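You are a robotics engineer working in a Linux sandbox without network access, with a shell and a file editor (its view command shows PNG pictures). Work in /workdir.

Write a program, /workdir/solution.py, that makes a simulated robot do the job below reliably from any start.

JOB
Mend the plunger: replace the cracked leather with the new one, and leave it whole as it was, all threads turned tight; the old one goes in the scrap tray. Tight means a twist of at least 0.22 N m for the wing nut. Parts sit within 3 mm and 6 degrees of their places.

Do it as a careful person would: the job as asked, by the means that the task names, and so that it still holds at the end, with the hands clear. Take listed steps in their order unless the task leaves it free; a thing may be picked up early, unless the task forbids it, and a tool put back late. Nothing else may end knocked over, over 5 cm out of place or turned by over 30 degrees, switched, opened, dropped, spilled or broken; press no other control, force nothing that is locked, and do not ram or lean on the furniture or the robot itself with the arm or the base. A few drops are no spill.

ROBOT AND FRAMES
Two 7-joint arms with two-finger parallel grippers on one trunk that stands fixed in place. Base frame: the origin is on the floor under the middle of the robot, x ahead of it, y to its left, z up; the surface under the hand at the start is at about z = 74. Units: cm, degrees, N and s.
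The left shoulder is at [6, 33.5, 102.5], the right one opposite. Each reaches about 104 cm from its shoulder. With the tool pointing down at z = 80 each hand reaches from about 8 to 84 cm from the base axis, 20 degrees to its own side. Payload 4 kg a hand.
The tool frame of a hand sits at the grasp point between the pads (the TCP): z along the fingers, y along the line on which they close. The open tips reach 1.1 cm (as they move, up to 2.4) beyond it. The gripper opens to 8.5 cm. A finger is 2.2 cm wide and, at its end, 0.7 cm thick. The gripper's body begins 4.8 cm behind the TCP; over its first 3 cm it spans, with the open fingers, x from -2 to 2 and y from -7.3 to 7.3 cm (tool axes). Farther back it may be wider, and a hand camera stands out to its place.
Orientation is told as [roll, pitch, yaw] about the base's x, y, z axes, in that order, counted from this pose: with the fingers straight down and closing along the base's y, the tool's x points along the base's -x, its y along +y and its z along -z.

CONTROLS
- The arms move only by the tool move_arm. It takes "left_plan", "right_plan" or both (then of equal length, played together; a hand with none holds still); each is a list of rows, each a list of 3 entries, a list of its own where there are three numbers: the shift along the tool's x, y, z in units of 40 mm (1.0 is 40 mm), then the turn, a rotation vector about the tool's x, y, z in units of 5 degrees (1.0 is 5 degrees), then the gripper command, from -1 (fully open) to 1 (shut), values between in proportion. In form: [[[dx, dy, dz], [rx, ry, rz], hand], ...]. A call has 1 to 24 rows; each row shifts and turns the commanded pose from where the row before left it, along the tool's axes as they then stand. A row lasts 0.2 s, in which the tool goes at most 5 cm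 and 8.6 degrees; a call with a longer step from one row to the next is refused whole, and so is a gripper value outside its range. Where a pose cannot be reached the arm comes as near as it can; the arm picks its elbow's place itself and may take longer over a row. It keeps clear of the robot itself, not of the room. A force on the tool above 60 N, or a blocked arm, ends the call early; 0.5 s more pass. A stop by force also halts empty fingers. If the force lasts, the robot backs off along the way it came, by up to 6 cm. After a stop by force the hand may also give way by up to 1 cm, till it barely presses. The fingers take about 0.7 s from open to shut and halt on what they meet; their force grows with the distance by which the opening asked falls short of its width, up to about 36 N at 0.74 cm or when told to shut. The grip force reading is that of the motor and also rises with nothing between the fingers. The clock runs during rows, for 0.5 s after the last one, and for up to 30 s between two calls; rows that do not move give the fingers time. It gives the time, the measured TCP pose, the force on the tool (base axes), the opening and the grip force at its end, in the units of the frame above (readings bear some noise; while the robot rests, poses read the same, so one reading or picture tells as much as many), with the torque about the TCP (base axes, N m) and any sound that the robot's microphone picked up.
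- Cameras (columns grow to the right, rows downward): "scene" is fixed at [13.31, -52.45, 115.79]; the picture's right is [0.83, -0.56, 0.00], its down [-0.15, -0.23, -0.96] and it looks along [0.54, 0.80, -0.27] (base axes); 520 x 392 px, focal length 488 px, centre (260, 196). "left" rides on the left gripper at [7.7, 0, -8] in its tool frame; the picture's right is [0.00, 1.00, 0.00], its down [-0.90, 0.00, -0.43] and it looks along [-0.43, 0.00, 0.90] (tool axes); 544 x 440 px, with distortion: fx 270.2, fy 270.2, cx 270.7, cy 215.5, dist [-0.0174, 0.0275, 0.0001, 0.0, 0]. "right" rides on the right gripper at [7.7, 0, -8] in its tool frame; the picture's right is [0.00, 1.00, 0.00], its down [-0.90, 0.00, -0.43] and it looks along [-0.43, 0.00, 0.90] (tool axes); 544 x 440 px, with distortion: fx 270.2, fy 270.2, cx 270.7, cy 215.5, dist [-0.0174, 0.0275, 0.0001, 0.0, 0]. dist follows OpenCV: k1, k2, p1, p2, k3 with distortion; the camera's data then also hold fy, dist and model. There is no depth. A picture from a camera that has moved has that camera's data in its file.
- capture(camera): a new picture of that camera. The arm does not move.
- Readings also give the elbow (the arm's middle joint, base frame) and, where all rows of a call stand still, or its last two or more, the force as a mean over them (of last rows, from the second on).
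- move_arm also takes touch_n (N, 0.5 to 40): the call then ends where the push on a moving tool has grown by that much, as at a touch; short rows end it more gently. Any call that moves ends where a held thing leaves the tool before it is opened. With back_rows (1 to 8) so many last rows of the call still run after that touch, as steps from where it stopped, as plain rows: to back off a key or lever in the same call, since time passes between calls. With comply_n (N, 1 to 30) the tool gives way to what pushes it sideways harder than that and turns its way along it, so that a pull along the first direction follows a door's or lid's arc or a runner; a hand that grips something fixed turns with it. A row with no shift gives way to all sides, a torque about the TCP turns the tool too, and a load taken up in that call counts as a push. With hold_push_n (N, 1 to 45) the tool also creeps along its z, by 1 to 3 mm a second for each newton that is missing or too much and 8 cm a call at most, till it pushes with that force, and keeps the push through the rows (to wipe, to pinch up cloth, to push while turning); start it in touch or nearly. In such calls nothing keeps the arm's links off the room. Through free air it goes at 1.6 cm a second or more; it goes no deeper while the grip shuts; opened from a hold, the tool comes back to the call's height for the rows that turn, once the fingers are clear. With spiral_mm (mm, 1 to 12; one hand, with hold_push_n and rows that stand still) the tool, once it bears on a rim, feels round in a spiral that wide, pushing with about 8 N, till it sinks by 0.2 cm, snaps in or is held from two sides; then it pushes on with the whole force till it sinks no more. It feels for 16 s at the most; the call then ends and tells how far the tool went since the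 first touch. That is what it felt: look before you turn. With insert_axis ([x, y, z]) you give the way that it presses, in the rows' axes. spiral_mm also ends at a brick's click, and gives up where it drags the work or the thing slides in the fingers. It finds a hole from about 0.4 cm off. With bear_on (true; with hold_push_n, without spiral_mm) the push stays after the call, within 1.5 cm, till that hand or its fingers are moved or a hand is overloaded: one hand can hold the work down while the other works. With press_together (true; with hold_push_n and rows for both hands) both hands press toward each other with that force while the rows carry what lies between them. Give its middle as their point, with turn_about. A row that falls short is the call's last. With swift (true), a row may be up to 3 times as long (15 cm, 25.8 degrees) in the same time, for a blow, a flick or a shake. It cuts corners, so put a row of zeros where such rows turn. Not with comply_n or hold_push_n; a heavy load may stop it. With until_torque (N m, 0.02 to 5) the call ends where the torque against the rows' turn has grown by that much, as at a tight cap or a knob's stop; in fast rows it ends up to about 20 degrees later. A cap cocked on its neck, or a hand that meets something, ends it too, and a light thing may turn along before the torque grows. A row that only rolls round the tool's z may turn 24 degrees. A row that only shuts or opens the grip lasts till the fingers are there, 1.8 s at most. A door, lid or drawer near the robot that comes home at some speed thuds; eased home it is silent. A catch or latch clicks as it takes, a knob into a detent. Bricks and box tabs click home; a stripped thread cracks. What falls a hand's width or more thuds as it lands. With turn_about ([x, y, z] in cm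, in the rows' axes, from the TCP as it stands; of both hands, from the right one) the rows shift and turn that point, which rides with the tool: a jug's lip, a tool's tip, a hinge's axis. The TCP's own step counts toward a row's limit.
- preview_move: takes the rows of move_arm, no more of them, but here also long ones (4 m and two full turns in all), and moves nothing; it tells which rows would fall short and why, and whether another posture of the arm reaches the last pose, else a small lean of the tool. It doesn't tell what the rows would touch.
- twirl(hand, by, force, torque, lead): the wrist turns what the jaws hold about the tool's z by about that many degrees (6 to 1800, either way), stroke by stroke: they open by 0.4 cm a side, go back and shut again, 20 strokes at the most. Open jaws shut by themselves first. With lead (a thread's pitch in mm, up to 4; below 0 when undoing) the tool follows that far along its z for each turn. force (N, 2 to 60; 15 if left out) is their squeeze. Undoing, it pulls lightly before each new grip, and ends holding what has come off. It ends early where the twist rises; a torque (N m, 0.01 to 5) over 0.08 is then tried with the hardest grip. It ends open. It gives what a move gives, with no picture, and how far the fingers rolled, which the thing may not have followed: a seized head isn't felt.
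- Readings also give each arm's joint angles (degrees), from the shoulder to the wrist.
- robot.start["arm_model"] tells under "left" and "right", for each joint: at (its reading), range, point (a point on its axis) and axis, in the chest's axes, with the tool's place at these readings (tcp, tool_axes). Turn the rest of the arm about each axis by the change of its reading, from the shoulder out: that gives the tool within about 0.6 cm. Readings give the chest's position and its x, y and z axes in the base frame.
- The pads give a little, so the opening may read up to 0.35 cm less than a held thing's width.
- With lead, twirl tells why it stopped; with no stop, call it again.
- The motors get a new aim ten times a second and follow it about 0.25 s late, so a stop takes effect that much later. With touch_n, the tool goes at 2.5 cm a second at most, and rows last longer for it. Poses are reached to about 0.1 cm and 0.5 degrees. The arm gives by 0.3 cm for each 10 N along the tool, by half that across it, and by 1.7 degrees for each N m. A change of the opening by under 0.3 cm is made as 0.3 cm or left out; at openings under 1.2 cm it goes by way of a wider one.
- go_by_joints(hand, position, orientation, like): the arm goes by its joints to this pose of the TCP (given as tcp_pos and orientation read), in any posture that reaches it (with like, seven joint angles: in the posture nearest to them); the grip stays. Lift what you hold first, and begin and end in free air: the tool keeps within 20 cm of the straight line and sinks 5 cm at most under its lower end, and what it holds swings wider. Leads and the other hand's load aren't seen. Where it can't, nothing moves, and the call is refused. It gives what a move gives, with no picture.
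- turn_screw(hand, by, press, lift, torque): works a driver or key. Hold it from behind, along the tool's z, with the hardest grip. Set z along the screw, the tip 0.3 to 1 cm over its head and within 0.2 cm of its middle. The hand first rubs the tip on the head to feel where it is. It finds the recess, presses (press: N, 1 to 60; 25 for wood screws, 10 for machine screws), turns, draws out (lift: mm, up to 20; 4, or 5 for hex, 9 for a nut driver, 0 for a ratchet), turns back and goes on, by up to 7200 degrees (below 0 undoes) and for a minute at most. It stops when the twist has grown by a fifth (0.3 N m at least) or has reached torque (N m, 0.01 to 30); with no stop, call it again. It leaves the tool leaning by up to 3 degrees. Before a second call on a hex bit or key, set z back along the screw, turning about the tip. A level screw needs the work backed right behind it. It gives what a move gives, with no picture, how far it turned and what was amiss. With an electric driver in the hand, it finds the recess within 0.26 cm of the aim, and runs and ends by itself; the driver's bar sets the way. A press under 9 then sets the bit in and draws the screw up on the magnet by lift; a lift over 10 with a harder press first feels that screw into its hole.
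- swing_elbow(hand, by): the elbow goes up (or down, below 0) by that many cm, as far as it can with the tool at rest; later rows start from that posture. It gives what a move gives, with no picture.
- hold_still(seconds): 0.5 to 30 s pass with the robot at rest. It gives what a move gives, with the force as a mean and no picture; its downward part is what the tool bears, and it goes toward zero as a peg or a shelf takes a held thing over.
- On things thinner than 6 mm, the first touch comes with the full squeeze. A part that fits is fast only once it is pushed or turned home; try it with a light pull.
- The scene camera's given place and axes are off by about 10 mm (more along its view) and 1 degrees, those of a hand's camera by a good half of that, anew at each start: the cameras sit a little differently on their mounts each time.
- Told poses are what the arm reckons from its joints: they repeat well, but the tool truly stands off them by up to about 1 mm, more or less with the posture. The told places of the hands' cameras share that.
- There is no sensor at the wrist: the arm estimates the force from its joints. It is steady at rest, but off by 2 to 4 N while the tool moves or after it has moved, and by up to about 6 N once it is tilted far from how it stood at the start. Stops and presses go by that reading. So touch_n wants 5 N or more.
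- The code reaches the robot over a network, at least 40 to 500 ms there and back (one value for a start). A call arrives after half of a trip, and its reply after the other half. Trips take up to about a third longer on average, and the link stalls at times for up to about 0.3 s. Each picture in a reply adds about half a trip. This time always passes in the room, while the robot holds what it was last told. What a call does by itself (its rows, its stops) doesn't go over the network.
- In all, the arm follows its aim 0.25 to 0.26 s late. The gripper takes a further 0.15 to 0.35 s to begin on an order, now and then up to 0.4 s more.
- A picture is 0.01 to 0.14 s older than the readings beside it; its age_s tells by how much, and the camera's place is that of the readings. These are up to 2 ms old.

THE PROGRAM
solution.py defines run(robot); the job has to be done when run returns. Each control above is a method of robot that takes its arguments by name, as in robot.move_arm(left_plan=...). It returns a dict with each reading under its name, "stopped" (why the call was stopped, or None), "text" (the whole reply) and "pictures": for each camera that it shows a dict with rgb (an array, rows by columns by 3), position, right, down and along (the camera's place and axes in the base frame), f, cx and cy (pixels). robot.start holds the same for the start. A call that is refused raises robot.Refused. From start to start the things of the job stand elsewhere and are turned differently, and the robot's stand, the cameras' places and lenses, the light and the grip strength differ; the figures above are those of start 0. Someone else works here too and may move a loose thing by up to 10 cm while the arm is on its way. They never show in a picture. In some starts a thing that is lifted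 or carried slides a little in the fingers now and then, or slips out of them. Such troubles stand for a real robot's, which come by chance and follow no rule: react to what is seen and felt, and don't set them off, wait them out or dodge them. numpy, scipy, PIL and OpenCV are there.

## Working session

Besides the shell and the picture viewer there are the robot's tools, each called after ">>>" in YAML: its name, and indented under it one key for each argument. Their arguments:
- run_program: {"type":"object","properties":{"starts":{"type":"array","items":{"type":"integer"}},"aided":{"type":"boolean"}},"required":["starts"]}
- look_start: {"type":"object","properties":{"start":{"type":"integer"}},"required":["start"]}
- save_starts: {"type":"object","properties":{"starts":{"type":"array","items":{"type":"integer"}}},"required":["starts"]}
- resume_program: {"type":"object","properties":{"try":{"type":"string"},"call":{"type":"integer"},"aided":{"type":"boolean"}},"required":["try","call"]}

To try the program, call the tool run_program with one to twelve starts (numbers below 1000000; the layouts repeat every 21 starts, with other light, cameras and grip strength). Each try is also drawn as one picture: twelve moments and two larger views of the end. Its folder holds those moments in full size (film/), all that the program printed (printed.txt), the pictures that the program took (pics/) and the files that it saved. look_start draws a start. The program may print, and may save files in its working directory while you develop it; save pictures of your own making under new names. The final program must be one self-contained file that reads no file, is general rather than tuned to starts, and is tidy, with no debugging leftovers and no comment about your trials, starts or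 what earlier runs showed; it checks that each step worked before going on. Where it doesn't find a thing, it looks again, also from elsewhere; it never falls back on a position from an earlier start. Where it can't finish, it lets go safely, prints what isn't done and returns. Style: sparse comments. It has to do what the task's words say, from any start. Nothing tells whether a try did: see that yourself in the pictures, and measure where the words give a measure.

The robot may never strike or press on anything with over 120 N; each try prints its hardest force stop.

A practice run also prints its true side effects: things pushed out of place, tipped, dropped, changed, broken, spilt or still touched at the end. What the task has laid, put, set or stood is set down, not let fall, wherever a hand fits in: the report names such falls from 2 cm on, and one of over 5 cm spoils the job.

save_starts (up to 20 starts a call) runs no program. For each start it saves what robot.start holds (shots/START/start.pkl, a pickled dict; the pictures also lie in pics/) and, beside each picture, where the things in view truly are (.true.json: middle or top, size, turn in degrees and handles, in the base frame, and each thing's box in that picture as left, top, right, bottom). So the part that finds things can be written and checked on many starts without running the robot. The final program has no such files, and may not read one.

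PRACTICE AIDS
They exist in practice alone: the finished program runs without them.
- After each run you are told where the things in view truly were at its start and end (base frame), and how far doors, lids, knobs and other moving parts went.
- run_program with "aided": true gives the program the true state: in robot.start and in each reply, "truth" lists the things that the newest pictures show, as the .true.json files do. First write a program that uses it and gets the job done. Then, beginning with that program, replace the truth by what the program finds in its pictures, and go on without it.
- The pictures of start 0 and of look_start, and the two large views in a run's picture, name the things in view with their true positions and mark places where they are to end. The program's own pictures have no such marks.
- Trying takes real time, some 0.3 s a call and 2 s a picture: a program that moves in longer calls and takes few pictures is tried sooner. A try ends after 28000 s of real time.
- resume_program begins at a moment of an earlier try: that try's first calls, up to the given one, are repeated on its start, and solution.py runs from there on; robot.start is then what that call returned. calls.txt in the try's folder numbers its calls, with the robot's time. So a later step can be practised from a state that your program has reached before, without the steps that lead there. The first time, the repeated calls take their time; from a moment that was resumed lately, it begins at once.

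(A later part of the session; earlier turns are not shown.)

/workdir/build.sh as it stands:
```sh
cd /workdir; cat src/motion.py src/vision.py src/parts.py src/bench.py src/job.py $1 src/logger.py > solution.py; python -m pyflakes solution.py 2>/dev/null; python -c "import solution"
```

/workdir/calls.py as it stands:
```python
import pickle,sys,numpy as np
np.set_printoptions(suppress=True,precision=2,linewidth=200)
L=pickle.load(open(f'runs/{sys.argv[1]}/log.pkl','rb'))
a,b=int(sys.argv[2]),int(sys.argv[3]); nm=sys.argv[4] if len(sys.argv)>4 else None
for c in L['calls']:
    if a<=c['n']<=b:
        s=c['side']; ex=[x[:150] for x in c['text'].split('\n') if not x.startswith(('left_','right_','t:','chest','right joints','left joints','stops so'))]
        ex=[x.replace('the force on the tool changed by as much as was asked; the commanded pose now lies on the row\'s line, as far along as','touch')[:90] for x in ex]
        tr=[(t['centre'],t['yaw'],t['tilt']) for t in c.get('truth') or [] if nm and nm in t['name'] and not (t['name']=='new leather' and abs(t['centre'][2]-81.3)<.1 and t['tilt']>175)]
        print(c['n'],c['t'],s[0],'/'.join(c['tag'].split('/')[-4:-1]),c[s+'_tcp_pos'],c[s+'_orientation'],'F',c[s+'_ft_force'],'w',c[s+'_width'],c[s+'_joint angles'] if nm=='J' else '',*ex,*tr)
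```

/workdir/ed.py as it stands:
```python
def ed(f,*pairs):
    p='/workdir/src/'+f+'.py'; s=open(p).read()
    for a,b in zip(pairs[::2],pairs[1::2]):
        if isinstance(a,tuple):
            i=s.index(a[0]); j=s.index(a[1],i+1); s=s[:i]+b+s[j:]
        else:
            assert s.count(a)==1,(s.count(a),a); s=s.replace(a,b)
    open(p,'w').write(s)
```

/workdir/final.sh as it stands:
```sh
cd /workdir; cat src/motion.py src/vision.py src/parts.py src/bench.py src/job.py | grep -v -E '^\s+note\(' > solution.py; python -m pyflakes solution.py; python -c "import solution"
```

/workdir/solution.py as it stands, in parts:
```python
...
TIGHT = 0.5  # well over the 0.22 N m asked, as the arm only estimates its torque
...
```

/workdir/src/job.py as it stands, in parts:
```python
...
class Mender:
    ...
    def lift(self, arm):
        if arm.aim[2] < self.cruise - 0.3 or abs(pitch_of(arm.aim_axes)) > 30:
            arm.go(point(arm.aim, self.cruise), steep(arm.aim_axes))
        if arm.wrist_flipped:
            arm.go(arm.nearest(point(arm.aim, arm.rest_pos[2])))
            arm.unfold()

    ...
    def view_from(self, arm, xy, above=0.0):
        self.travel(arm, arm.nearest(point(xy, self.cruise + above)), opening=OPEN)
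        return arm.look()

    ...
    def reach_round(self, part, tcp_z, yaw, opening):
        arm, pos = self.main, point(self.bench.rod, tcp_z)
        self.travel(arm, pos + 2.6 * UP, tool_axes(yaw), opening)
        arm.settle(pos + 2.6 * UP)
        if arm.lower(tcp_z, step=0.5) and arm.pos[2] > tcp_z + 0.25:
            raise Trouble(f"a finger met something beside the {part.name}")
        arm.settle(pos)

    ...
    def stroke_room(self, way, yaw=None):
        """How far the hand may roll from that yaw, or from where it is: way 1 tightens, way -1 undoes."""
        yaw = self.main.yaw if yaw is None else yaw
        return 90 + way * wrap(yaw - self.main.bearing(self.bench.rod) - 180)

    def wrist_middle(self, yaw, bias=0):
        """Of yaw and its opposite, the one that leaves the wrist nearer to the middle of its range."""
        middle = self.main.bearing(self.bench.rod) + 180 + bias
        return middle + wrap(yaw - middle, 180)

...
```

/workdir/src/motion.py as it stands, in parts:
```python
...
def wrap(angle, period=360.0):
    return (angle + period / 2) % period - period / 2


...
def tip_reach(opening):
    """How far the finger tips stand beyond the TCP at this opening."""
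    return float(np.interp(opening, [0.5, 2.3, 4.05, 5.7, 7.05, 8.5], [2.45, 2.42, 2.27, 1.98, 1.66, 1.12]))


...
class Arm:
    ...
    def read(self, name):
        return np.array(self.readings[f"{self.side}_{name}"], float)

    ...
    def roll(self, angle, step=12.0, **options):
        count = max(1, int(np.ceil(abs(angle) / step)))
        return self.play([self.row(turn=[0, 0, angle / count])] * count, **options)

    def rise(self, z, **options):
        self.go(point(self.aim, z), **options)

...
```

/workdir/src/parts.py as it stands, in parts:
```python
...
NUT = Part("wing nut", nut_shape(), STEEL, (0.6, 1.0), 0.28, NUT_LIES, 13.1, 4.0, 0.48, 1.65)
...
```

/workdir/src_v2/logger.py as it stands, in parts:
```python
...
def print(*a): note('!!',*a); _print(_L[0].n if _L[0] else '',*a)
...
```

```bash
cd /workdir && python calls.py 041_start23 24 53 "wing nut" | cut -c1-220; cat runs/041_start23/printed.txt | head; ls runs/041_start23 runs/041_start23/film
```

```text
24 713.2 r roll [68.01, -10.02, 90.04] [-0.3, 0.3, 121.3] F [-0.2, 0.8, 0.0] w 1.72  ([68.0, -10.0, 88.2], -58.0, 0)
25 714.0 r roll [68.01, -10.02, 90.04] [-0.3, 0.2, 115.1] F [0.6, 0.5, 1.2] w 1.72  ([68.0, -10.0, 88.2], -64.0, 0)
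26 714.8 r roll [68.04, -10.03, 90.12] [0.0, -0.1, 109.0] F [0.5, 1.8, 1.5] w 1.68  ([68.0, -10.0, 88.2], -64.0, 0)
27 715.6 r roll [68.02, -10.03, 90.12] [-0.3, 0.0, 103.3] F [4.1, -0.8, 1.6] w 1.68  ([68.0, -10.0, 88.2], -69.0, 0)
28 716.4 r roll [68.02, -10.02, 90.14] [-0.3, 0.1, 97.2] F [1.3, 0.2, 3.2] w 1.64  ([68.0, -10.0, 88.2], -74.0, 0)
29 717.2 r roll [68.02, -10.02, 90.15] [-0.4, 0.0, 91.0] F [0.9, -0.7, 4.3] w 1.64  ([68.0, -10.0, 88.2], -79.0, 0)
30 718.0 r roll [68.02, -10.0, 90.25] [-0.4, 0.0, 85.4] F [1.1, 0.1, 4.7] w 1.6  ([68.0, -10.0, 88.2], -111.0, 0)
31 720.1 r jaws [68.02, -10.0, 90.24] [-0.3, 0.0, 85.3] F [0.8, 0.6, 0.2] w 3.99  ([68.0, -10.0, 88.2], -111.0, 0)
32 721.2 r lift/go [68.01, -10.0, 92.56] [0.0, 0.2, 85.0] F [0.3, 1.3, 0.4] w 3.99  ([68.0, -10.0, 88.2], -111.0, 0)
33 726.2 r reach_round/travel/go [67.98, -9.99, 92.52] [0.1, -0.2, -110.8] F [1.3, 0.9, 0.0] w 3.4  ([68.0, -10.0, 88.2], -111.0, 0)
34 727.2 r reach_round/settle/go [67.98, -9.98, 92.54] [0.1, -0.2, -110.9] F [1.3, 0.9, -0.1] w 3.4  ([68.0, -10.0, 88.2], -111.0, 0)
35 729.0 r reach_round/lower/feel [68.01, -10.01, 89.92] [0.1, -0.3, -110.9] F [0.3, 0.7, 1.2] w 3.4  ([68.0, -10.0, 88.2], -111.0, 0)
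36 730.0 r reach_round/settle/go [68.01, -10.0, 89.94] [0.2, -0.2, -110.9] F [0.4, 0.6, 1.3] w 3.4  ([68.0, -10.0, 88.2], -111.0, 0)
37 731.5 r jaws [68.05, -10.02, 89.94] [0.2, -0.2, -110.9] F [1.6, 0.6, 1.2] w 1.76  ([68.0, -10.0, 88.2], -111.0, 0)
38 732.2 r roll [68.03, -10.01, 90.04] [0.1, -0.2, -116.9] F [0.2, 0.7, 1.6] w 1.72  ([68.0, -10.0, 88.2], -111.0, 0)
39 733.0 r roll [68.03, -10.01, 90.09] [0.1, -0.1, -122.9] F [1.5, 0.5, 3.6] w 1.68  ([68.0, -10.0, 88.2], -111.0, 0)
40 733.9 r roll [68.04, -10.01, 90.13] [0.1, 0.0, -128.7] F [-0.5, 1.1, 5.1] w 1.68  ([68.0, -10.0, 88.2], -111.0, 0)
41 734.7 r roll [68.04, -10.01, 90.18] [0.1, 0.2, -134.6] F [0.3, 1.5, 4.4] w 1.64  ([68.0, -10.0, 88.2], -111.0, 0)
42 735.5 r roll [68.03, -10.0, 90.19] [0.2, 0.3, -140.3] F [2.0, 0.7, 5.0] w 1.64  ([68.0, -10.0, 88.2], -114.0, 0)
43 736.3 r roll [68.04, -9.99, 90.19] [0.1, -0.1, -146.6] F [1.1, 0.2, 4.6] w 1.64  ([68.0, -10.0, 88.2], -119.0, 0)
44 737.1 r roll [68.03, -9.99, 90.19] [0.2, 0.1, -152.4] F [2.1, -0.5, 4.5] w 1.64  ([68.0, -10.0, 88.2], -125.0, 0)
45 737.9 r roll [68.03, -10.0, 90.19] [0.2, 0.2, -158.0] F [0.5, -0.2, 5.1] w 1.64  ([68.0, -10.0, 88.2], -130.0, 0)
46 738.8 r roll [68.03, -10.0, 90.19] [0.1, 0.1, -163.9] F [0.8, 0.5, 5.5] w 1.64  ([68.0, -10.0, 88.2], -135.0, 0)
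47 739.6 r roll [68.03, -10.0, 90.19] [0.1, 0.2, -169.5] F [-0.9, 0.5, 5.7] w 1.64  ([68.0, -10.0, 88.2], -141.0, 0)
48 740.4 r roll [68.03, -10.0, 90.2] [0.2, 0.2, -175.3] F [-0.8, -0.2, 6.6] w 1.64  ([68.0, -10.0, 88.2], -146.0, 0)
49 741.3 r roll [68.03, -10.0, 90.2] [0.1, 0.2, 178.8] F [-0.5, -1.1, 4.6] w 1.68  ([68.0, -10.0, 88.2], -151.0, 0)
50 742.1 r roll [68.02, -10.0, 90.2] [0.1, 0.3, 173.2] F [1.8, 0.4, 4.9] w 1.68  ([68.0, -10.0, 88.2], -157.0, 0)
51 742.9 r roll [68.03, -10.0, 90.2] [0.0, 0.1, 167.3] F [-2.3, -2.5, 7.6] w 1.72  ([68.0, -10.0, 88.2], -162.0, 0)
52 744.5 r jaws [68.02, -10.0, 90.18] [0.0, 0.0, 167.1] F [0.1, 0.5, -0.1] w 4.03  ([68.0, -10.0, 88.2], -162.0, 0)
53 745.5 r lift/go [68.01, -10.02, 92.59] [0.0, 0.1, 165.0] F [1.3, 1.3, 1.0] w 4.03  ([68.0, -10.0, 88.2], -162.0, 0)
9 w1.72 151 0.06 | 121(-0):-0.04/w1.72/F3 91(-0):0.09/w1.72/F1 61(-0):-0.05/w1.72/F3
10 after 61.0 None
30 w1.72 61 -0.17 | 31(0):-0.03/w1.72/F3 1(0):0.04/w1.72/F4 -29(0):-0.21/w1.72/F4 -34(1):-0.10/w1.72/F4 -40(1):-0.13/w1.72/F4 -46(1):-0.13/w1.72/F1 -52(1):0.01/w1.72/F1 -58(1):0.03/w1.72/F1 -64(1):0.03/w1.72/F1 -64(7):0.07/w1.68/F2 -69(8):-0.05/w1.68/F4 -74(9):-0.11/w1.64/F3 -79(10):-0.12/w1.64/F4 -111(-16):-0.07/w1.60/F5
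31 after -111.0 None
51 w1.76 -111 0.02 | -111(6):0.00/w1.72/F2 -111(12):0.05/w1.68/F4 -111(18):-0.02/w1.68/F5 -111(24):0.06/w1.64/F5 -114(27):0.14/w1.64/F5 -119(28):0.28/w1.64/F5 -125(28):0.40/w1.64/F5 -130(29):0.38/w1.64/F5 -135(30):0.50/w1.64/F6 -141(30):0.63/w1.64/F6 -146(31):0.73/w1.64/F7 -151(32):0.90/w1.68/F5 -157(32):0.99/w1.68/F5 -162(33):1.09/w1.72/F8
52 after -162.0 None
runs/041_start23:
calls.txt
film
film.png
log.pkl
notes.txt
printed.txt
solution.py

runs/041_start23/film:
00_0s.png
01_29s.png
02_71s.png
03_96s.png
04_122s.png
05_176s.png
06_229s.png
07_322s.png
08_400s.png
09_501s.png
10_691s.png
11_746s.png
```

>>> resume_program:
  try: "040_start22"
  call: 344
  aided: true

```text
start 22: the program ran to its end; ended at 695 s after 50 calls; force stops 0; side effects: none; picture: runs/042_start22/film.png
truly, at the start (base frame, cm): new leather middle [58.0, -10.0, 81.3], turned -90.0 degrees; plunger spacer middle [58.0, -10.0, 82.8], turned -90.0 degrees; new leather middle [62.3, -22.9, 74.8], turned 67.0 degrees; plunger follower middle [58.0, -10.0, 85.0], turned -90.0 degrees; nylon guide disc middle [58.0, -10.0, 86.6], turned -90.0 degrees; wing nut middle [58.0, -10.0, 88.2], turned -90.0 degrees; cracked leather middle [58.0, -10.0, 84.3], turned -90.0 degrees; scrap top [59.0, 17.0, 74.4], turned -90.0 degrees
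truly, at the end (base frame, cm): new leather middle [58.0, -10.0, 81.3], turned -90.0 degrees; plunger spacer middle [58.0, -10.0, 82.8], turned -90.0 degrees; new leather middle [58.0, -10.0, 84.3], turned 76.0 degrees; plunger follower middle [58.0, -9.9, 85.0], turned -85.0 degrees; nylon guide disc middle [58.0, -10.0, 86.6], turned -99.0 degrees; wing nut middle [58.0, -10.0, 88.2], turned -158.0 degrees; cracked leather middle [38.1, -15.0, 74.8], turned -91.0 degrees; scrap top [59.0, 17.0, 74.4], turned -90.0 degrees; plunger leaflet middle [87.4, -4.8, 87.3], turned -86.0 degrees; scrap tray middle [59.0, 17.0, 75.2], turned -90.0 degrees
21 w1.73 145 -0.02 | 116(1):0.03/w1.73/F1 87(2):0.03/w1.73/F2 57(2):0.13/w1.68/F3 27(2):-0.01/w1.68/F1 -2(3):-0.01/w1.68/F2 -30(5):-0.02/w1.68/F2 -32(9):0.01/w1.63/F4 -38(9):0.00/w1.63/F5 -43(10):0.04/w1.63/F3 -49(10):-0.03/w1.63/F4 -55(10):-0.03/w1.63/F2 -61(10):-0.04/w1.61/F4 -67(10):-0.04/w1.61/F3 -71(12):-0.04/w1.61/F4 -76(13):-0.09/w1.61/F4
22 after -76.0 None
48 w1.68 -76 0.06 | -76(6):0.07/w1.63/F4 -77(11):0.08/w1.61/F5 -83(11):0.07/w1.61/F6 -88(12):0.04/w1.61/F5 -92(14):0.02/w1.61/F5 -96(16):0.07/w1.61/F4 -97(21):0.05/w1.61/F6 -102(22):0.04/w1.61/F5 -105(25):0.04/w1.61/F4 -110(26):0.23/w1.61/F4 -115(27):0.27/w1.61/F5 -121(27):0.28/w1.61/F5 -126(28):0.34/w1.61/F6 -132(28):0.37/w1.61/F7 -137(29):0.54/w1.61/F7 -142(30):0.69/w1.61/F7 -148(30):0.84/w1.61/F5 -153(31):0.92/w1.63/F5 -158(32):1.05/w1.63/F4
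49 after -158.0 None
```

>>> resume_program:
  try: "040_start38"
  call: 342
  aided: true

```text
start 38: the program ran to its end; ended at 751 s after 51 calls; force stops 0; side effects: none; picture: runs/043_start38/film.png
truly, at the start (base frame, cm): new leather middle [63.0, 0.0, 81.3], turned -90.0 degrees; plunger spacer middle [63.0, 0.0, 82.8], turned -90.0 degrees; new leather middle [66.0, -17.4, 74.8], turned -72.0 degrees; plunger follower middle [63.0, 0.0, 85.0], turned -90.0 degrees; nylon guide disc middle [63.0, 0.0, 86.6], turned -90.0 degrees; wing nut middle [63.0, 0.0, 88.2], turned -90.0 degrees; cracked leather middle [63.0, 0.0, 84.3], turned -90.0 degrees; scrap top [64.0, 27.0, 74.4], turned -90.0 degrees; scrap tray middle [64.0, 27.0, 75.2], turned -90.0 degrees
truly, at the end (base frame, cm): new leather middle [63.0, 0.0, 81.3], turned -90.0 degrees; plunger spacer middle [63.0, 0.0, 82.8], turned -90.0 degrees; new leather middle [63.0, 0.0, 84.3], turned -62.0 degrees; plunger follower middle [63.0, 0.0, 85.0], turned -90.0 degrees; nylon guide disc middle [62.9, 0.1, 86.6], turned -91.0 degrees; wing nut middle [63.0, 0.0, 88.2], turned -148.0 degrees; cracked leather middle [43.0, -4.9, 74.8], turned -89.0 degrees; scrap top [64.0, 27.0, 74.4], turned -90.0 degrees; plunger leaflet middle [86.1, 11.3, 87.3], turned -91.0 degrees; scrap tray middle [64.0, 27.0, 75.2], turned -90.0 degrees
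20 w1.68 139 0.09 | 110(1):0.05/w1.68/F2 80(1):-0.02/w1.68/F2 50(1):0.04/w1.68/F1 21(2):0.04/w1.68/F2 -9(2):0.08/w1.68/F4 -37(4):-0.01/w1.64/F4 -42(5):0.02/w1.64/F3 -47(6):-0.05/w1.64/F3 -52(7):0.06/w1.64/F3 -58(7):0.09/w1.64/F3 -64(7):0.07/w1.64/F4 -69(8):0.10/w1.64/F3 -73(10):-0.03/w1.60/F3
21 after -73.0 None
49 w1.72 -73 0.01 | -73(6):0.12/w1.68/F1 -73(12):0.10/w1.64/F2 -79(12):0.10/w1.64/F1 -83(14):0.11/w1.64/F2 -87(16):0.09/w1.64/F1 -88(21):0.03/w1.64/F1 -90(25):0.05/w1.64/F3 -95(26):0.13/w1.64/F3 -100(27):0.04/w1.60/F2 -106(27):0.20/w1.60/F2 -110(29):0.23/w1.60/F3 -116(29):0.43/w1.60/F3 -122(29):0.58/w1.64/F2 -127(30):0.66/w1.64/F2 -132(31):0.65/w1.64/F2 -138(31):0.77/w1.68/F5 -143(32):0.75/w1.72/F6 -148(33):1.08/w1.72/F3
50 after -148.0 None
```

```bash
cd /workdir && cat > src/exp.py <<'E'

def run(robot):
    M=Mender(robot); a=M.main; R=a.readings; B=M.bench
    def T(): return [t for t in R['truth'] if t['name']=='wing nut'][0]
    a.asked=a.width; a.rise(M.cruise); B.rod=np.array(T()['centre'][:2])
    def rep(st): return f"{T()['yaw']:.0f}({wrap(T()['yaw']-a.yaw,180):.0f}):{a.twist:.2f}/w{a.width:.2f}/g{a.read('grasp_force'):.0f}/Fz{a.read('ft_force')[2]:.0f}{' ['+st[:75]+']' if st else ''}"
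    for k in range(4):
        y0=T()['yaw']; z=T()['centre'][2]-1.1
        M.reach_round(NUT,z+0.8+tip_reach(2.2),M.wrist_middle(y0,40),2.2)
        a.roll(24,6); idle=a.twist; D=[rep(None)]
        while M.stroke_room(1)>-20 and a.twist-idle<0.5:
            D.append(rep(a.roll(min(96,M.stroke_room(1)+25),4,until_torque=max(0.15,0.55-a.twist+idle))))
        print(*D); tight=a.twist-idle>=0.5
        print('back',rep(a.roll(-25))); M.lift(a)
        if tight: break
E
sh build.sh src/exp.py
```

```text
(no output)
```

>>> resume_program:
  try: "040_start22"
  call: 344
  aided: true

```text
start 22: the program ran to its end; ended at 687 s after 27 calls; force stops 0; side effects: none; picture: runs/044_start22/film.png
truly, at the start (base frame, cm): new leather middle [58.0, -10.0, 81.3], turned -90.0 degrees; plunger spacer middle [58.0, -10.0, 82.8], turned -90.0 degrees; new leather middle [62.3, -22.9, 74.8], turned 67.0 degrees; plunger follower middle [58.0, -10.0, 85.0], turned -90.0 degrees; nylon guide disc middle [58.0, -10.0, 86.6], turned -90.0 degrees; wing nut middle [58.0, -10.0, 88.2], turned -90.0 degrees; cracked leather middle [58.0, -10.0, 84.3], turned -90.0 degrees; scrap top [59.0, 17.0, 74.4], turned -90.0 degrees
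truly, at the end (base frame, cm): new leather middle [58.0, -10.0, 81.3], turned -90.0 degrees; plunger spacer middle [58.0, -10.0, 82.8], turned -90.0 degrees; new leather middle [58.0, -10.0, 84.3], turned 77.0 degrees; plunger follower middle [58.0, -9.9, 85.0], turned -85.0 degrees; nylon guide disc middle [58.0, -10.0, 86.6], turned -99.0 degrees; wing nut middle [58.0, -10.0, 88.2], turned -114.0 degrees; cracked leather middle [38.1, -15.0, 74.8], turned -91.0 degrees; scrap top [59.0, 17.0, 74.4], turned -90.0 degrees; plunger leaflet middle [87.4, -4.8, 87.3], turned -86.0 degrees; scrap tray middle [59.0, 17.0, 75.2], turned -90.0 degrees
10 145(24):-0.10/w2.23/g0/Fz1 65(40):0.00/w2.28/g1/Fz-0 -32(39):-0.03/w2.28/g1/Fz-0 -51(40):-0.04/w2.33/g1/Fz-0
11 back -51(15):-0.01/w2.23/g0/Fz-1
25 -51(24):-0.02/w2.23/g0/Fz0 -95(37):0.18/w2.11/g8/Fz2 [stopped in row 16 (right hand): the torque grew by the amount asked; the co] -100(37):-0.14/w3.12/g0/Fz3 [stopped in row 3 (right hand): the torque grew by the amount asked; the com] -104(40):0.37/w2.33/g13/Fz-1 [stopped in row 4 (right hand): the torque grew by the amount asked; the com] -114(43):0.61/w2.52/g16/Fz0 [stopped in row 4 (right hand): the held thing left the tool; the commanded ]
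26 back -114(18):-0.01/w3.17/g0/Fz2 [stopped in row 3 (right hand): the held thing left the tool; the commanded ]
```

>>> resume_program:
  try: "040_start38"
  call: 342
  aided: true

```text
start 38: the program ran to its end; ended at 743 s after 32 calls; force stops 0; side effects: none; picture: runs/045_start38/film.png
truly, at the start (base frame, cm): new leather middle [63.0, 0.0, 81.3], turned -90.0 degrees; plunger spacer middle [63.0, 0.0, 82.8], turned -90.0 degrees; new leather middle [66.0, -17.4, 74.8], turned -72.0 degrees; plunger follower middle [63.0, 0.0, 85.0], turned -90.0 degrees; nylon guide disc middle [63.0, 0.0, 86.6], turned -90.0 degrees; wing nut middle [63.0, 0.0, 88.2], turned -90.0 degrees; cracked leather middle [63.0, 0.0, 84.3], turned -90.0 degrees; scrap top [64.0, 27.0, 74.4], turned -90.0 degrees; scrap tray middle [64.0, 27.0, 75.2], turned -90.0 degrees
truly, at the end (base frame, cm): new leather middle [63.0, 0.0, 81.3], turned -90.0 degrees; plunger spacer middle [63.0, 0.0, 82.8], turned -90.0 degrees; new leather middle [63.0, 0.0, 84.3], turned -62.0 degrees; plunger follower middle [63.0, 0.0, 85.0], turned -90.0 degrees; nylon guide disc middle [62.9, 0.1, 86.6], turned -91.0 degrees; wing nut middle [63.0, 0.0, 88.2], turned -106.0 degrees; cracked leather middle [43.0, -4.9, 74.8], turned -89.0 degrees; scrap top [64.0, 27.0, 74.4], turned -90.0 degrees; plunger leaflet middle [86.1, 11.3, 87.3], turned -91.0 degrees; scrap tray middle [64.0, 27.0, 75.2], turned -90.0 degrees
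13 139(24):-0.07/w2.16/g0/Fz-0 56(37):0.07/w2.20/g1/Fz-0 -39(38):0.04/w2.20/g1/Fz-0 -46(38):0.03/w2.24/g2/Fz0
14 back -46(13):0.00/w2.16/g0/Fz-0
30 -46(24):-0.02/w2.16/g0/Fz-1 -100(41):0.41/w2.36/g13/Fz-0 [stopped in row 19 (right hand): the torque grew by the amount asked; the co] -104(38):0.17/w2.16/g9/Fz-1 [stopped in row 2 (right hand): the torque grew by the amount asked; the com] -105(40):0.56/w2.32/g18/Fz-1 [stopped in row 3 (right hand): the torque grew by the amount asked; the com]
31 back -106(23):-0.02/w2.20/g0/Fz-0 [stopped in row 3 (right hand): the held thing left the tool; the commanded ]
```

>>> resume_program:
  try: "040_start23"
  call: 372
  aided: true

```text
start 23: the program ran to its end; ended at 740 s after 32 calls; force stops 0; side effects: none; picture: runs/046_start23/film.png
truly, at the start (base frame, cm): new leather middle [68.0, -10.0, 81.3], turned -90.0 degrees; plunger spacer middle [68.0, -10.0, 82.8], turned -90.0 degrees; new leather middle [63.4, -33.5, 74.8], turned -40.0 degrees; plunger follower middle [68.0, -10.0, 85.0], turned -90.0 degrees; nylon guide disc middle [68.0, -10.0, 86.6], turned -90.0 degrees; wing nut middle [68.0, -10.0, 88.2], turned -90.0 degrees; cracked leather middle [68.0, -10.0, 84.3], turned -90.0 degrees; scrap top [69.0, 17.0, 74.4], turned -90.0 degrees
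truly, at the end (base frame, cm): new leather middle [68.0, -10.0, 81.3], turned -90.0 degrees; plunger spacer middle [68.0, -10.0, 82.8], turned -90.0 degrees; new leather middle [68.0, -9.9, 84.3], turned -19.0 degrees; plunger follower middle [68.0, -10.0, 85.0], turned -75.0 degrees; nylon guide disc middle [68.0, -10.0, 86.6], turned -86.0 degrees; wing nut middle [68.0, -10.0, 88.2], turned -105.0 degrees; cracked leather middle [47.1, -6.9, 74.8], turned -88.0 degrees; scrap top [69.0, 17.0, 74.4], turned -90.0 degrees; plunger leaflet middle [92.8, -4.4, 87.3], turned -80.0 degrees; scrap tray middle [69.0, 17.0, 75.2], turned -90.0 degrees
7 151(24):-0.02/w2.25/g0/Fz0 124(38):0.06/w2.29/g1/Fz0
8 back 123(12):-0.18/w2.25/g0/Fz-0
18 123(24):-0.12/w2.25/g0/Fz1 42(39):-0.06/w2.29/g1/Fz1 -54(39):-0.05/w2.29/g2/Fz-2
19 back -54(14):0.03/w2.25/g0/Fz-0
30 -54(24):-0.08/w2.25/g0/Fz0 -96(37):0.15/w2.12/g9/Fz2 [stopped in row 15 (right hand): the torque grew by the amount asked; the co] -100(36):0.07/w1.99/g5/Fz0 [stopped in row 3 (right hand): the torque grew by the amount asked; the com] -104(36):-0.07/w2.48/g0/Fz1 [stopped in row 3 (right hand): the torque grew by the amount asked; the com] -105(41):0.42/w2.39/g16/Fz0 [stopped in row 3 (right hand): the torque grew by the amount asked; the com]
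31 back -105(17):-0.10/w2.25/g0/Fz0 [stopped in row 3 (right hand): the held thing left the tool; the commanded ]
```

```bash
cd /workdir && python - <<'E'
from ed import ed
ed('job',('''        while self.stroke_room(1) > -25 and not tight:''','''        arm.roll(-25)'''),
'''        for _ in range(12):
            room = self.stroke_room(1) + 25
            if tight or room < 3:
                break
            stop = arm.roll(min(room, 96), 4, until_torque=max(0.15, idle + TIGHT + 0.1 - arm.twist))
            tight = bool(stop) and arm.twist - idle > TIGHT
''')
ed('parts','TIGHT = 0.5  # well over the 0.22 N m asked','TIGHT = 0.44  # twice the 0.22 N m asked')
E
sh final.sh; awk 'length>120{print FILENAME": "FNR": "length}' solution.py; grep -n "note(" solution.py; wc -l solution.py; grep -n -A22 "def push_wings" solution.py; cp solution.py final_v2.py
```

```text
1333 solution.py
1251:    def push_wings(self, pose):
1252-        """One stroke with the fingers set beside the wings, where they cannot slip; tells whether the nut got tight."""
1253-        arm = self.main
1254-        yaw = self.wrist_middle(yaw_of(pose[1]) + 90, 40)
1255-        self.reach_round(NUT, pose[0][2] + 0.8 + tip_reach(STRADDLE), yaw, STRADDLE)
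1256-        arm.roll(24, 6)
1257-        idle, tight = arm.twist, False
1258-        for _ in range(12):
1259-            room = self.stroke_room(1) + 25
1260-            if tight or room < 3:
1261-                break
1262-            stop = arm.roll(min(room, 96), 4, until_torque=max(0.15, idle + TIGHT + 0.1 - arm.twist))
1263-            tight = bool(stop) and arm.twist - idle > TIGHT
1264-        arm.roll(-25)
1265-        return tight
1266-
1267-    def tighten_nut(self):
1268-        pose = self.see_nut()
1269-        for _ in range(16):
1270-            tight = self.push_wings(pose)
1271-            self.lift(self.main)
1272-            self.main.jaws(OPEN)
1273-            pose = self.see_nut()
python3.13: No module named pyflakes
```

>>> run_program:
  starts: [100,101,102,103,104,105,106,107,108,109,110,111]

```text
start 100: the program ran to its end; ended at 838 s after 431 calls; force stops 0; side effects: none; picture: runs/047_start100/film.png
truly, at the start (base frame, cm): new leather middle [63.0, -10.0, 81.3], turned -90.0 degrees; plunger spacer middle [63.0, -10.0, 82.8], turned -90.0 degrees; new leather middle [57.2, -21.4, 74.8], turned -35.0 degrees; plunger follower middle [63.0, -10.0, 85.0], turned -90.0 degrees; nylon guide disc middle [63.0, -10.0, 86.6], turned -90.0 degrees; wing nut middle [63.0, -10.0, 88.2], turned -90.0 degrees; cracked leather middle [63.0, -10.0, 84.3], turned -90.0 degrees; scrap top [64.0, 17.0, 74.4], turned -90.0 degrees
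truly, at the end (base frame, cm): new leather middle [63.1, -10.0, 81.3], turned -90.0 degrees; plunger spacer middle [63.1, -10.0, 82.8], turned -90.0 degrees; new leather middle [63.0, -10.0, 84.3], turned -25.0 degrees; plunger follower middle [63.0, -10.0, 85.0], turned -153.0 degrees; nylon guide disc middle [62.9, -10.0, 86.6], turned -84.0 degrees; wing nut middle [63.0, -10.0, 88.2], turned -127.0 degrees; cracked leather middle [64.0, 17.0, 75.2], turned -80.0 degrees; scrap top [64.0, 17.0, 74.4], turned -90.0 degrees
Setback: the follower slipped out of the fingers.
The plunger is mended and the cracked leather is in the scrap tray.

start 101: the program ran to its end; ended at 726 s after 391 calls; force stops 0; side effects: none; picture: runs/047_start101/film.png
truly, at the start (base frame, cm): new leather middle [63.0, 0.0, 81.3], turned -90.0 degrees; plunger spacer middle [63.0, 0.0, 82.8], turned -90.0 degrees; new leather middle [66.0, -17.4, 74.8], turned -72.0 degrees; plunger follower middle [63.0, 0.0, 85.0], turned -90.0 degrees; nylon guide disc middle [63.0, 0.0, 86.6], turned -90.0 degrees; wing nut middle [63.0, 0.0, 88.2], turned -90.0 degrees; cracked leather middle [63.0, 0.0, 84.3], turned -90.0 degrees; scrap top [64.0, 27.0, 74.4], turned -90.0 degrees; scrap tray middle [64.0, 27.0, 75.2], turned -90.0 degrees
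truly, at the end (base frame, cm): new leather middle [63.0, 0.0, 81.3], turned -90.0 degrees; plunger spacer middle [63.1, 0.0, 82.8], turned -90.0 degrees; new leather middle [63.0, 0.0, 84.3], turned -66.0 degrees; plunger follower middle [63.0, 0.0, 85.0], turned -88.0 degrees; nylon guide disc middle [62.9, 0.1, 86.6], turned -90.0 degrees; wing nut middle [63.0, 0.0, 88.2], turned -110.0 degrees; cracked leather middle [64.0, 27.0, 75.2], turned -72.0 degrees; scrap top [64.0, 27.0, 74.4], turned -90.0 degrees; scrap tray middle [64.0, 27.0, 75.2], turned -90.0 degrees
The plunger is mended and the cracked leather is in the scrap tray.

start 102: the program ran to its end; ended at 829 s after 408 calls; force stops 0; side effects: none; picture: runs/047_start102/film.png
truly, at the start (base frame, cm): new leather middle [58.0, -15.0, 81.3], turned -90.0 degrees; plunger spacer middle [58.0, -15.0, 82.8], turned -90.0 degrees; new leather middle [59.0, -35.8, 74.8], turned 27.0 degrees; plunger follower middle [58.0, -15.0, 85.0], turned -90.0 degrees; nylon guide disc middle [58.0, -15.0, 86.6], turned -90.0 degrees; wing nut middle [58.0, -15.0, 88.2], turned -90.0 degrees; cracked leather middle [58.0, -15.0, 84.3], turned -90.0 degrees; scrap top [59.0, 12.0, 74.4], turned -90.0 degrees; scrap tray middle [59.0, 12.0, 75.2], turned -90.0 degrees
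truly, at the end (base frame, cm): new leather middle [58.0, -15.0, 81.3], turned -90.0 degrees; plunger spacer middle [58.0, -15.0, 82.8], turned -90.0 degrees; new leather middle [58.1, -15.0, 84.3], turned 50.0 degrees; plunger follower middle [58.1, -15.0, 85.0], turned -122.0 degrees; nylon guide disc middle [58.0, -15.0, 86.6], turned -92.0 degrees; wing nut middle [58.0, -15.0, 88.2], turned -101.0 degrees; cracked leather middle [58.9, 12.1, 75.2], turned -86.0 degrees; scrap top [59.0, 12.0, 74.4], turned -90.0 degrees
Setback: the follower slipped out of the fingers.
The plunger is mended and the cracked leather is in the scrap tray.

start 103: the program ran to its end; ended at 814 s after 407 calls; force stops 0; side effects: none; picture: runs/047_start103/film.png
truly, at the start (base frame, cm): new leather middle [58.0, 5.0, 81.3], turned -90.0 degrees; plunger spacer middle [58.0, 5.0, 82.8], turned -90.0 degrees; new leather middle [41.2, 3.0, 74.8], turned 174.0 degrees; plunger follower middle [58.0, 5.0, 85.0], turned -90.0 degrees; nylon guide disc middle [58.0, 5.0, 86.6], turned -90.0 degrees; wing nut middle [58.0, 5.0, 88.2], turned -90.0 degrees; cracked leather middle [58.0, 5.0, 84.3], turned -90.0 degrees; scrap top [59.0, 32.0, 74.4], turned -90.0 degrees; scrap tray middle [59.0, 32.0, 75.2], turned -90.0 degrees
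truly, at the end (base frame, cm): new leather middle [58.0, 5.0, 81.3], turned -90.0 degrees; plunger spacer middle [58.1, 5.0, 82.8], turned -90.0 degrees; new leather middle [58.0, 5.0, 84.3], turned 171.0 degrees; plunger follower middle [58.0, 5.0, 85.0], turned -85.0 degrees; nylon guide disc middle [58.0, 5.0, 86.6], turned -61.0 degrees; wing nut middle [58.0, 5.0, 88.2], turned -99.0 degrees; cracked leather middle [59.0, 31.6, 75.2], turned -68.0 degrees; scrap top [59.0, 32.0, 74.4], turned -90.0 degrees; scrap tray middle [59.0, 32.0, 75.2], turned -90.0 degrees
Setback: the guide disc slipped out of the fingers.
The plunger is mended and the cracked leather is in the scrap tray.

start 104: the program ran to its end; ended at 734 s after 401 calls; force stops 0; side effects: none; picture: runs/047_start104/film.png
truly, at the start (base frame, cm): new leather middle [58.0, -15.0, 81.3], turned -90.0 degrees; plunger spacer middle [58.0, -15.0, 82.8], turned -90.0 degrees; new leather middle [56.1, -29.1, 74.8], turned 29.0 degrees; plunger follower middle [58.0, -15.0, 85.0], turned -90.0 degrees; nylon guide disc middle [58.0, -15.0, 86.6], turned -90.0 degrees; wing nut middle [58.0, -15.0, 88.2], turned -90.0 degrees; cracked leather middle [58.0, -15.0, 84.3], turned -90.0 degrees; scrap top [59.0, 12.0, 74.4], turned -90.0 degrees; scrap tray middle [59.0, 12.0, 75.2], turned -90.0 degrees
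truly, at the end (base frame, cm): new leather middle [58.0, -15.0, 81.3], turned -90.0 degrees; plunger spacer middle [58.1, -15.0, 82.8], turned -89.0 degrees; new leather middle [58.0, -15.0, 84.3], turned 49.0 degrees; plunger follower middle [58.1, -15.0, 85.0], turned -90.0 degrees; nylon guide disc middle [57.9, -15.0, 86.6], turned -90.0 degrees; wing nut middle [58.0, -15.0, 88.2], turned -107.0 degrees; cracked leather middle [58.9, 12.1, 75.2], turned -82.0 degrees; scrap top [59.0, 12.0, 74.4], turned -90.0 degrees
The plunger is mended and the cracked leather is in the scrap tray.

start 105: the program ran to its end; ended at 734 s after 394 calls; force stops 0; side effects: none; picture: runs/047_start105/film.png
truly, at the start (base frame, cm): new leather middle [58.0, 5.0, 81.3], turned -90.0 degrees; plunger spacer middle [58.0, 5.0, 82.8], turned -90.0 degrees; new leather middle [57.3, -6.1, 74.8], turned -174.0 degrees; plunger follower middle [58.0, 5.0, 85.0], turned -90.0 degrees; nylon guide disc middle [58.0, 5.0, 86.6], turned -90.0 degrees; wing nut middle [58.0, 5.0, 88.2], turned -90.0 degrees; cracked leather middle [58.0, 5.0, 84.3], turned -90.0 degrees; scrap top [59.0, 32.0, 74.4], turned -90.0 degrees; scrap tray middle [59.0, 32.0, 75.2], turned -90.0 degrees
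truly, at the end (base frame, cm): new leather middle [58.0, 5.0, 81.3], turned -90.0 degrees; plunger spacer middle [58.0, 5.0, 82.8], turned -91.0 degrees; new leather middle [58.0, 5.0, 84.3], turned -144.0 degrees; plunger follower middle [58.0, 4.9, 85.0], turned -90.0 degrees; nylon guide disc middle [57.9, 5.0, 86.6], turned -90.0 degrees; wing nut middle [58.0, 5.0, 88.2], turned -102.0 degrees; cracked leather middle [58.8, 31.9, 75.2], turned -68.0 degrees; scrap top [59.0, 32.0, 74.4], turned -90.0 degrees; scrap tray middle [59.0, 32.0, 75.2], turned -90.0 degrees
The plunger is mended and the cracked leather is in the scrap tray.

start 106: the program ran to its end; ended at 791 s after 394 calls; force stops 0; side effects: none; picture: runs/047_start106/film.png
truly, at the start (base frame, cm): new leather middle [58.0, -10.0, 81.3], turned -90.0 degrees; plunger spacer middle [58.0, -10.0, 82.8], turned -90.0 degrees; new leather middle [62.3, -22.9, 74.8], turned 67.0 degrees; plunger follower middle [58.0, -10.0, 85.0], turned -90.0 degrees; nylon guide disc middle [58.0, -10.0, 86.6], turned -90.0 degrees; wing nut middle [58.0, -10.0, 88.2], turned -90.0 degrees; cracked leather middle [58.0, -10.0, 84.3], turned -90.0 degrees; scrap top [59.0, 17.0, 74.4], turned -90.0 degrees; scrap tray middle [59.0, 17.0, 75.2], turned -90.0 degrees
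truly, at the end (base frame, cm): new leather middle [58.0, -10.0, 81.3], turned -90.0 degrees; plunger spacer middle [58.0, -10.0, 82.8], turned -90.0 degrees; new leather middle [57.9, -10.0, 84.3], turned 77.0 degrees; plunger follower middle [58.0, -10.0, 85.0], turned -90.0 degrees; nylon guide disc middle [57.9, -10.0, 86.6], turned -95.0 degrees; wing nut middle [58.0, -10.0, 88.2], turned -99.0 degrees; cracked leather middle [59.0, 17.0, 75.2], turned -86.0 degrees; scrap top [59.0, 17.0, 74.4], turned -90.0 degrees; scrap tray middle [59.0, 17.0, 75.2], turned -90.0 degrees
The plunger is mended and the cracked leather is in the scrap tray.

start 107: the program ran to its end; ended at 736 s after 396 calls; force stops 0; side effects: none; picture: runs/047_start107/film.png
truly, at the start (base frame, cm): new leather middle [68.0, -10.0, 81.3], turned -90.0 degrees; plunger spacer middle [68.0, -10.0, 82.8], turned -90.0 degrees; new leather middle [63.4, -33.5, 74.8], turned -40.0 degrees; plunger follower middle [68.0, -10.0, 85.0], turned -90.0 degrees; nylon guide disc middle [68.0, -10.0, 86.6], turned -90.0 degrees; wing nut middle [68.0, -10.0, 88.2], turned -90.0 degrees; cracked leather middle [68.0, -10.0, 84.3], turned -90.0 degrees; scrap top [69.0, 17.0, 74.4], turned -90.0 degrees; scrap tray middle [69.0, 17.0, 75.2], turned -90.0 degrees
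truly, at the end (base frame, cm): new leather middle [68.0, -10.0, 81.3], turned -90.0 degrees; plunger spacer middle [68.0, -10.0, 82.8], turned -90.0 degrees; new leather middle [68.0, -10.0, 84.3], turned -23.0 degrees; plunger follower middle [68.0, -10.0, 85.0], turned -90.0 degrees; nylon guide disc middle [67.9, -10.0, 86.6], turned -88.0 degrees; wing nut middle [68.0, -10.0, 88.2], turned -100.0 degrees; cracked leather middle [68.7, 17.1, 75.2], turned -81.0 degrees; scrap top [69.0, 17.0, 74.4], turned -90.0 degrees
The plunger is mended and the cracked leather is in the scrap tray.

start 108: the program ran to its end; ended at 708 s after 386 calls; force stops 0; side effects: none; picture: runs/047_start108/film.png
truly, at the start (base frame, cm): new leather middle [58.0, -10.0, 81.3], turned -90.0 degrees; plunger spacer middle [58.0, -10.0, 82.8], turned -90.0 degrees; new leather middle [46.4, -10.3, 74.8], turned 176.0 degrees; plunger follower middle [58.0, -10.0, 85.0], turned -90.0 degrees; nylon guide disc middle [58.0, -10.0, 86.6], turned -90.0 degrees; wing nut middle [58.0, -10.0, 88.2], turned -90.0 degrees; cracked leather middle [58.0, -10.0, 84.3], turned -90.0 degrees; scrap top [59.0, 17.0, 74.4], turned -90.0 degrees; scrap tray middle [59.0, 17.0, 75.2], turned -90.0 degrees
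truly, at the end (base frame, cm): new leather middle [58.0, -10.0, 81.3], turned -92.0 degrees; plunger spacer middle [58.0, -10.0, 82.8], turned -92.0 degrees; new leather middle [58.0, -10.0, 84.3], turned 175.0 degrees; plunger follower middle [58.0, -10.0, 85.0], turned -90.0 degrees; nylon guide disc middle [57.9, -10.0, 86.6], turned -87.0 degrees; wing nut middle [58.0, -10.0, 88.2], turned -109.0 degrees; cracked leather middle [58.9, 17.0, 75.2], turned -86.0 degrees; scrap top [59.0, 17.0, 74.4], turned -90.0 degrees; scrap tray middle [59.0, 17.0, 75.2], turned -90.0 degrees
The plunger is mended and the cracked leather is in the scrap tray.

start 109: the program ran to its end; ended at 787 s after 407 calls; force stops 0; side effects: none; picture: runs/047_start109/film.png
truly, at the start (base frame, cm): new leather middle [58.0, 5.0, 81.3], turned -90.0 degrees; plunger spacer middle [58.0, 5.0, 82.8], turned -90.0 degrees; new leather middle [60.7, -16.7, 74.8], turned -82.0 degrees; plunger follower middle [58.0, 5.0, 85.0], turned -90.0 degrees; nylon guide disc middle [58.0, 5.0, 86.6], turned -90.0 degrees; wing nut middle [58.0, 5.0, 88.2], turned -90.0 degrees; cracked leather middle [58.0, 5.0, 84.3], turned -90.0 degrees; scrap top [59.0, 32.0, 74.4], turned -90.0 degrees; scrap tray middle [59.0, 32.0, 75.2], turned -90.0 degrees
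truly, at the end (base frame, cm): new leather middle [58.0, 5.0, 81.3], turned -90.0 degrees; plunger spacer middle [58.0, 5.0, 82.8], turned -90.0 degrees; new leather middle [58.0, 5.0, 84.3], turned -82.0 degrees; plunger follower middle [58.0, 5.0, 85.0], turned -88.0 degrees; nylon guide disc middle [58.0, 5.0, 86.6], turned -90.0 degrees; wing nut middle [58.0, 5.0, 88.2], turned -106.0 degrees; cracked leather middle [58.9, 31.9, 75.2], turned -69.0 degrees; scrap top [59.0, 32.0, 74.4], turned -90.0 degrees; scrap tray middle [59.0, 32.0, 75.2], turned -90.0 degrees
Setback: the follower slipped out of the fingers.
The plunger is mended and the cracked leather is in the scrap tray.

start 110: the program ran to its end; ended at 820 s after 402 calls; force stops 0; side effects: none; picture: runs/047_start110/film.png
truly, at the start (base frame, cm): new leather middle [68.0, -10.0, 81.3], turned -90.0 degrees; plunger spacer middle [68.0, -10.0, 82.8], turned -90.0 degrees; new leather middle [70.6, -24.1, 74.8], turned 35.0 degrees; plunger follower middle [68.0, -10.0, 85.0], turned -90.0 degrees; nylon guide disc middle [68.0, -10.0, 86.6], turned -90.0 degrees; wing nut middle [68.0, -10.0, 88.2], turned -90.0 degrees; cracked leather middle [68.0, -10.0, 84.3], turned -90.0 degrees; scrap top [69.0, 17.0, 74.4], turned -90.0 degrees
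truly, at the end (base frame, cm): new leather middle [68.0, -10.0, 81.3], turned -90.0 degrees; plunger spacer middle [68.0, -9.9, 82.8], turned -89.0 degrees; new leather middle [68.0, -10.0, 84.3], turned 43.0 degrees; plunger follower middle [68.0, -10.0, 85.0], turned -90.0 degrees; nylon guide disc middle [68.1, -10.0, 86.6], turned -88.0 degrees; wing nut middle [68.0, -10.0, 88.2], turned -105.0 degrees; cracked leather middle [68.8, 17.7, 75.2], turned -82.0 degrees; scrap top [69.0, 17.0, 74.4], turned -90.0 degrees
The plunger is mended and the cracked leather is in the scrap tray.

start 111: the program ran to its end; ended at 826 s after 417 calls; force stops 0; side effects: none; picture: runs/047_start111/film.png
truly, at the start (base frame, cm): new leather middle [58.0, -5.0, 81.3], turned -90.0 degrees; plunger spacer middle [58.0, -5.0, 82.8], turned -90.0 degrees; new leather middle [56.3, 7.2, 74.8], turned -110.0 degrees; plunger follower middle [58.0, -5.0, 85.0], turned -90.0 degrees; nylon guide disc middle [58.0, -5.0, 86.6], turned -90.0 degrees; wing nut middle [58.0, -5.0, 88.2], turned -90.0 degrees; cracked leather middle [58.0, -5.0, 84.3], turned -90.0 degrees; scrap top [59.0, 22.0, 74.4], turned -90.0 degrees; scrap tray middle [59.0, 22.0, 75.2], turned -90.0 degrees
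truly, at the end (base frame, cm): new leather middle [58.0, -5.0, 81.3], turned -90.0 degrees; plunger spacer middle [58.0, -5.0, 82.8], turned -90.0 degrees; new leather middle [58.0, -5.0, 84.3], turned -110.0 degrees; plunger follower middle [58.0, -5.0, 85.0], turned -88.0 degrees; nylon guide disc middle [57.9, -5.0, 86.6], turned -80.0 degrees; wing nut middle [58.0, -5.0, 88.2], turned -94.0 degrees; cracked leather middle [58.9, 22.0, 75.2], turned -84.0 degrees; scrap top [59.0, 22.0, 74.4], turned -90.0 degrees; scrap tray middle [59.0, 22.0, 75.2], turned -90.0 degrees
Setback: the follower slipped out of the fingers.
The plunger is mended and the cracked leather is in the scrap tray.
```

View /workdir/runs/047_start111/film.png

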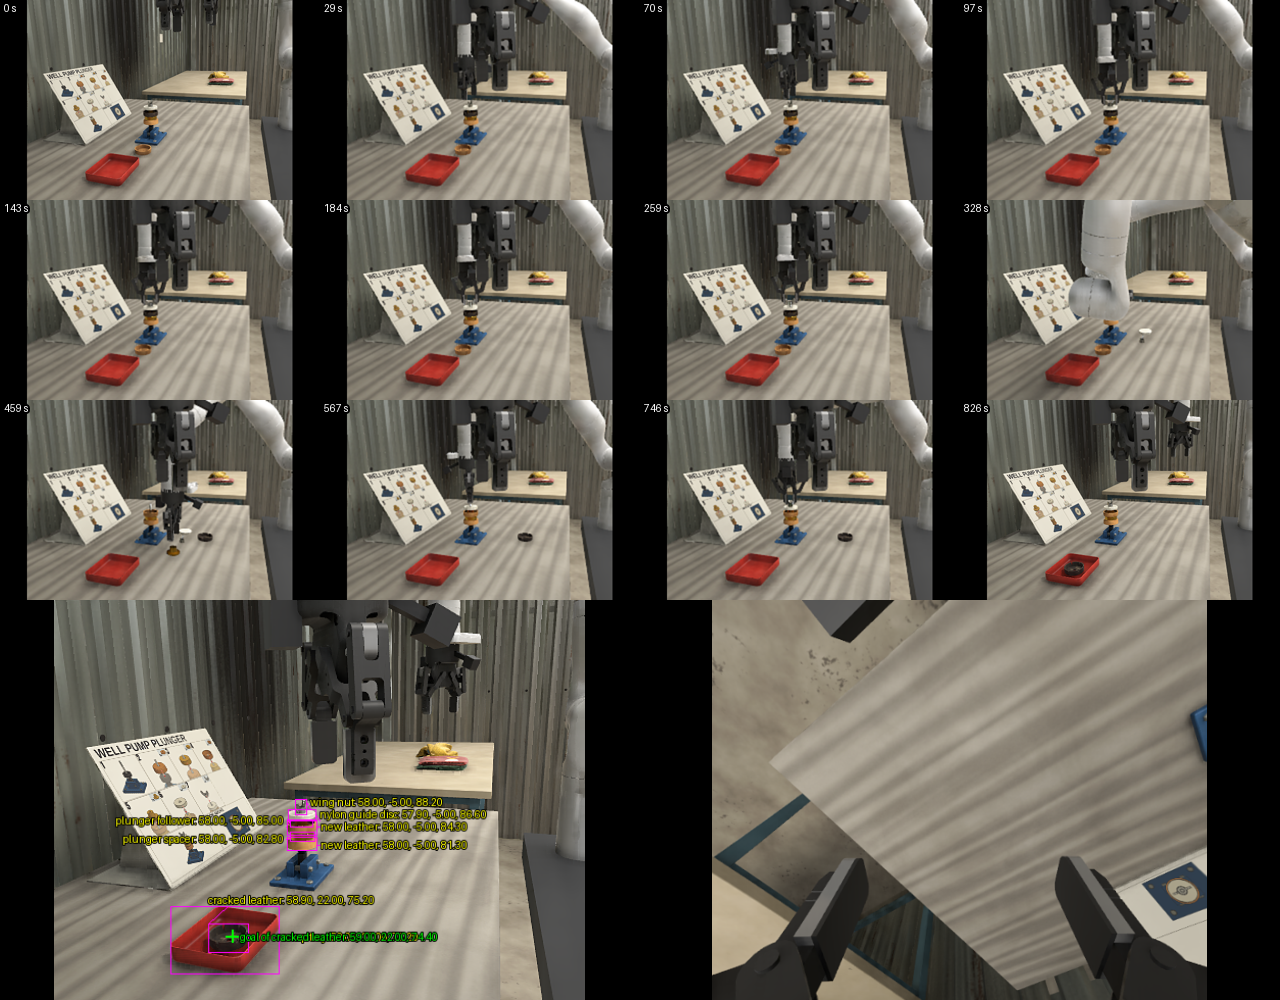

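```bash
cd /workdir && tail -n 2 runs/047_start111/calls.txt; cat > src/twist.py <<'E'

def run(robot):
    M=Mender(robot); a=M.main; R=a.readings; B=M.bench
    def T(): return [t for t in R['truth'] if t['name']=='wing nut'][0]
    M.view_from(a,(48,-5),8); a.rise(M.cruise+7); B.rod=np.array(T()['centre'][:2]); y0=T()['yaw']
    print([(t['name'],t['centre'],t['tilt']) for t in R['truth'] if 'centre' in t and 'tilt' in t])
    M.reach_round(NUT,B.table+13.9+tip_reach(2.2),M.wrist_middle(y0,40),2.2); D=[]
    for d in [20,4,4,4]+[2.5]*14:
        a.roll(d,2.5); D.append(f"{T()['yaw']:.0f}:{a.twist:.2f}/g{a.read('grasp_force'):.0f}")
    print('nut was',y0,*D)
E
sh build.sh src/twist.py
```

```text
416 821.6 s capture
417 825.5 s move_arm
```

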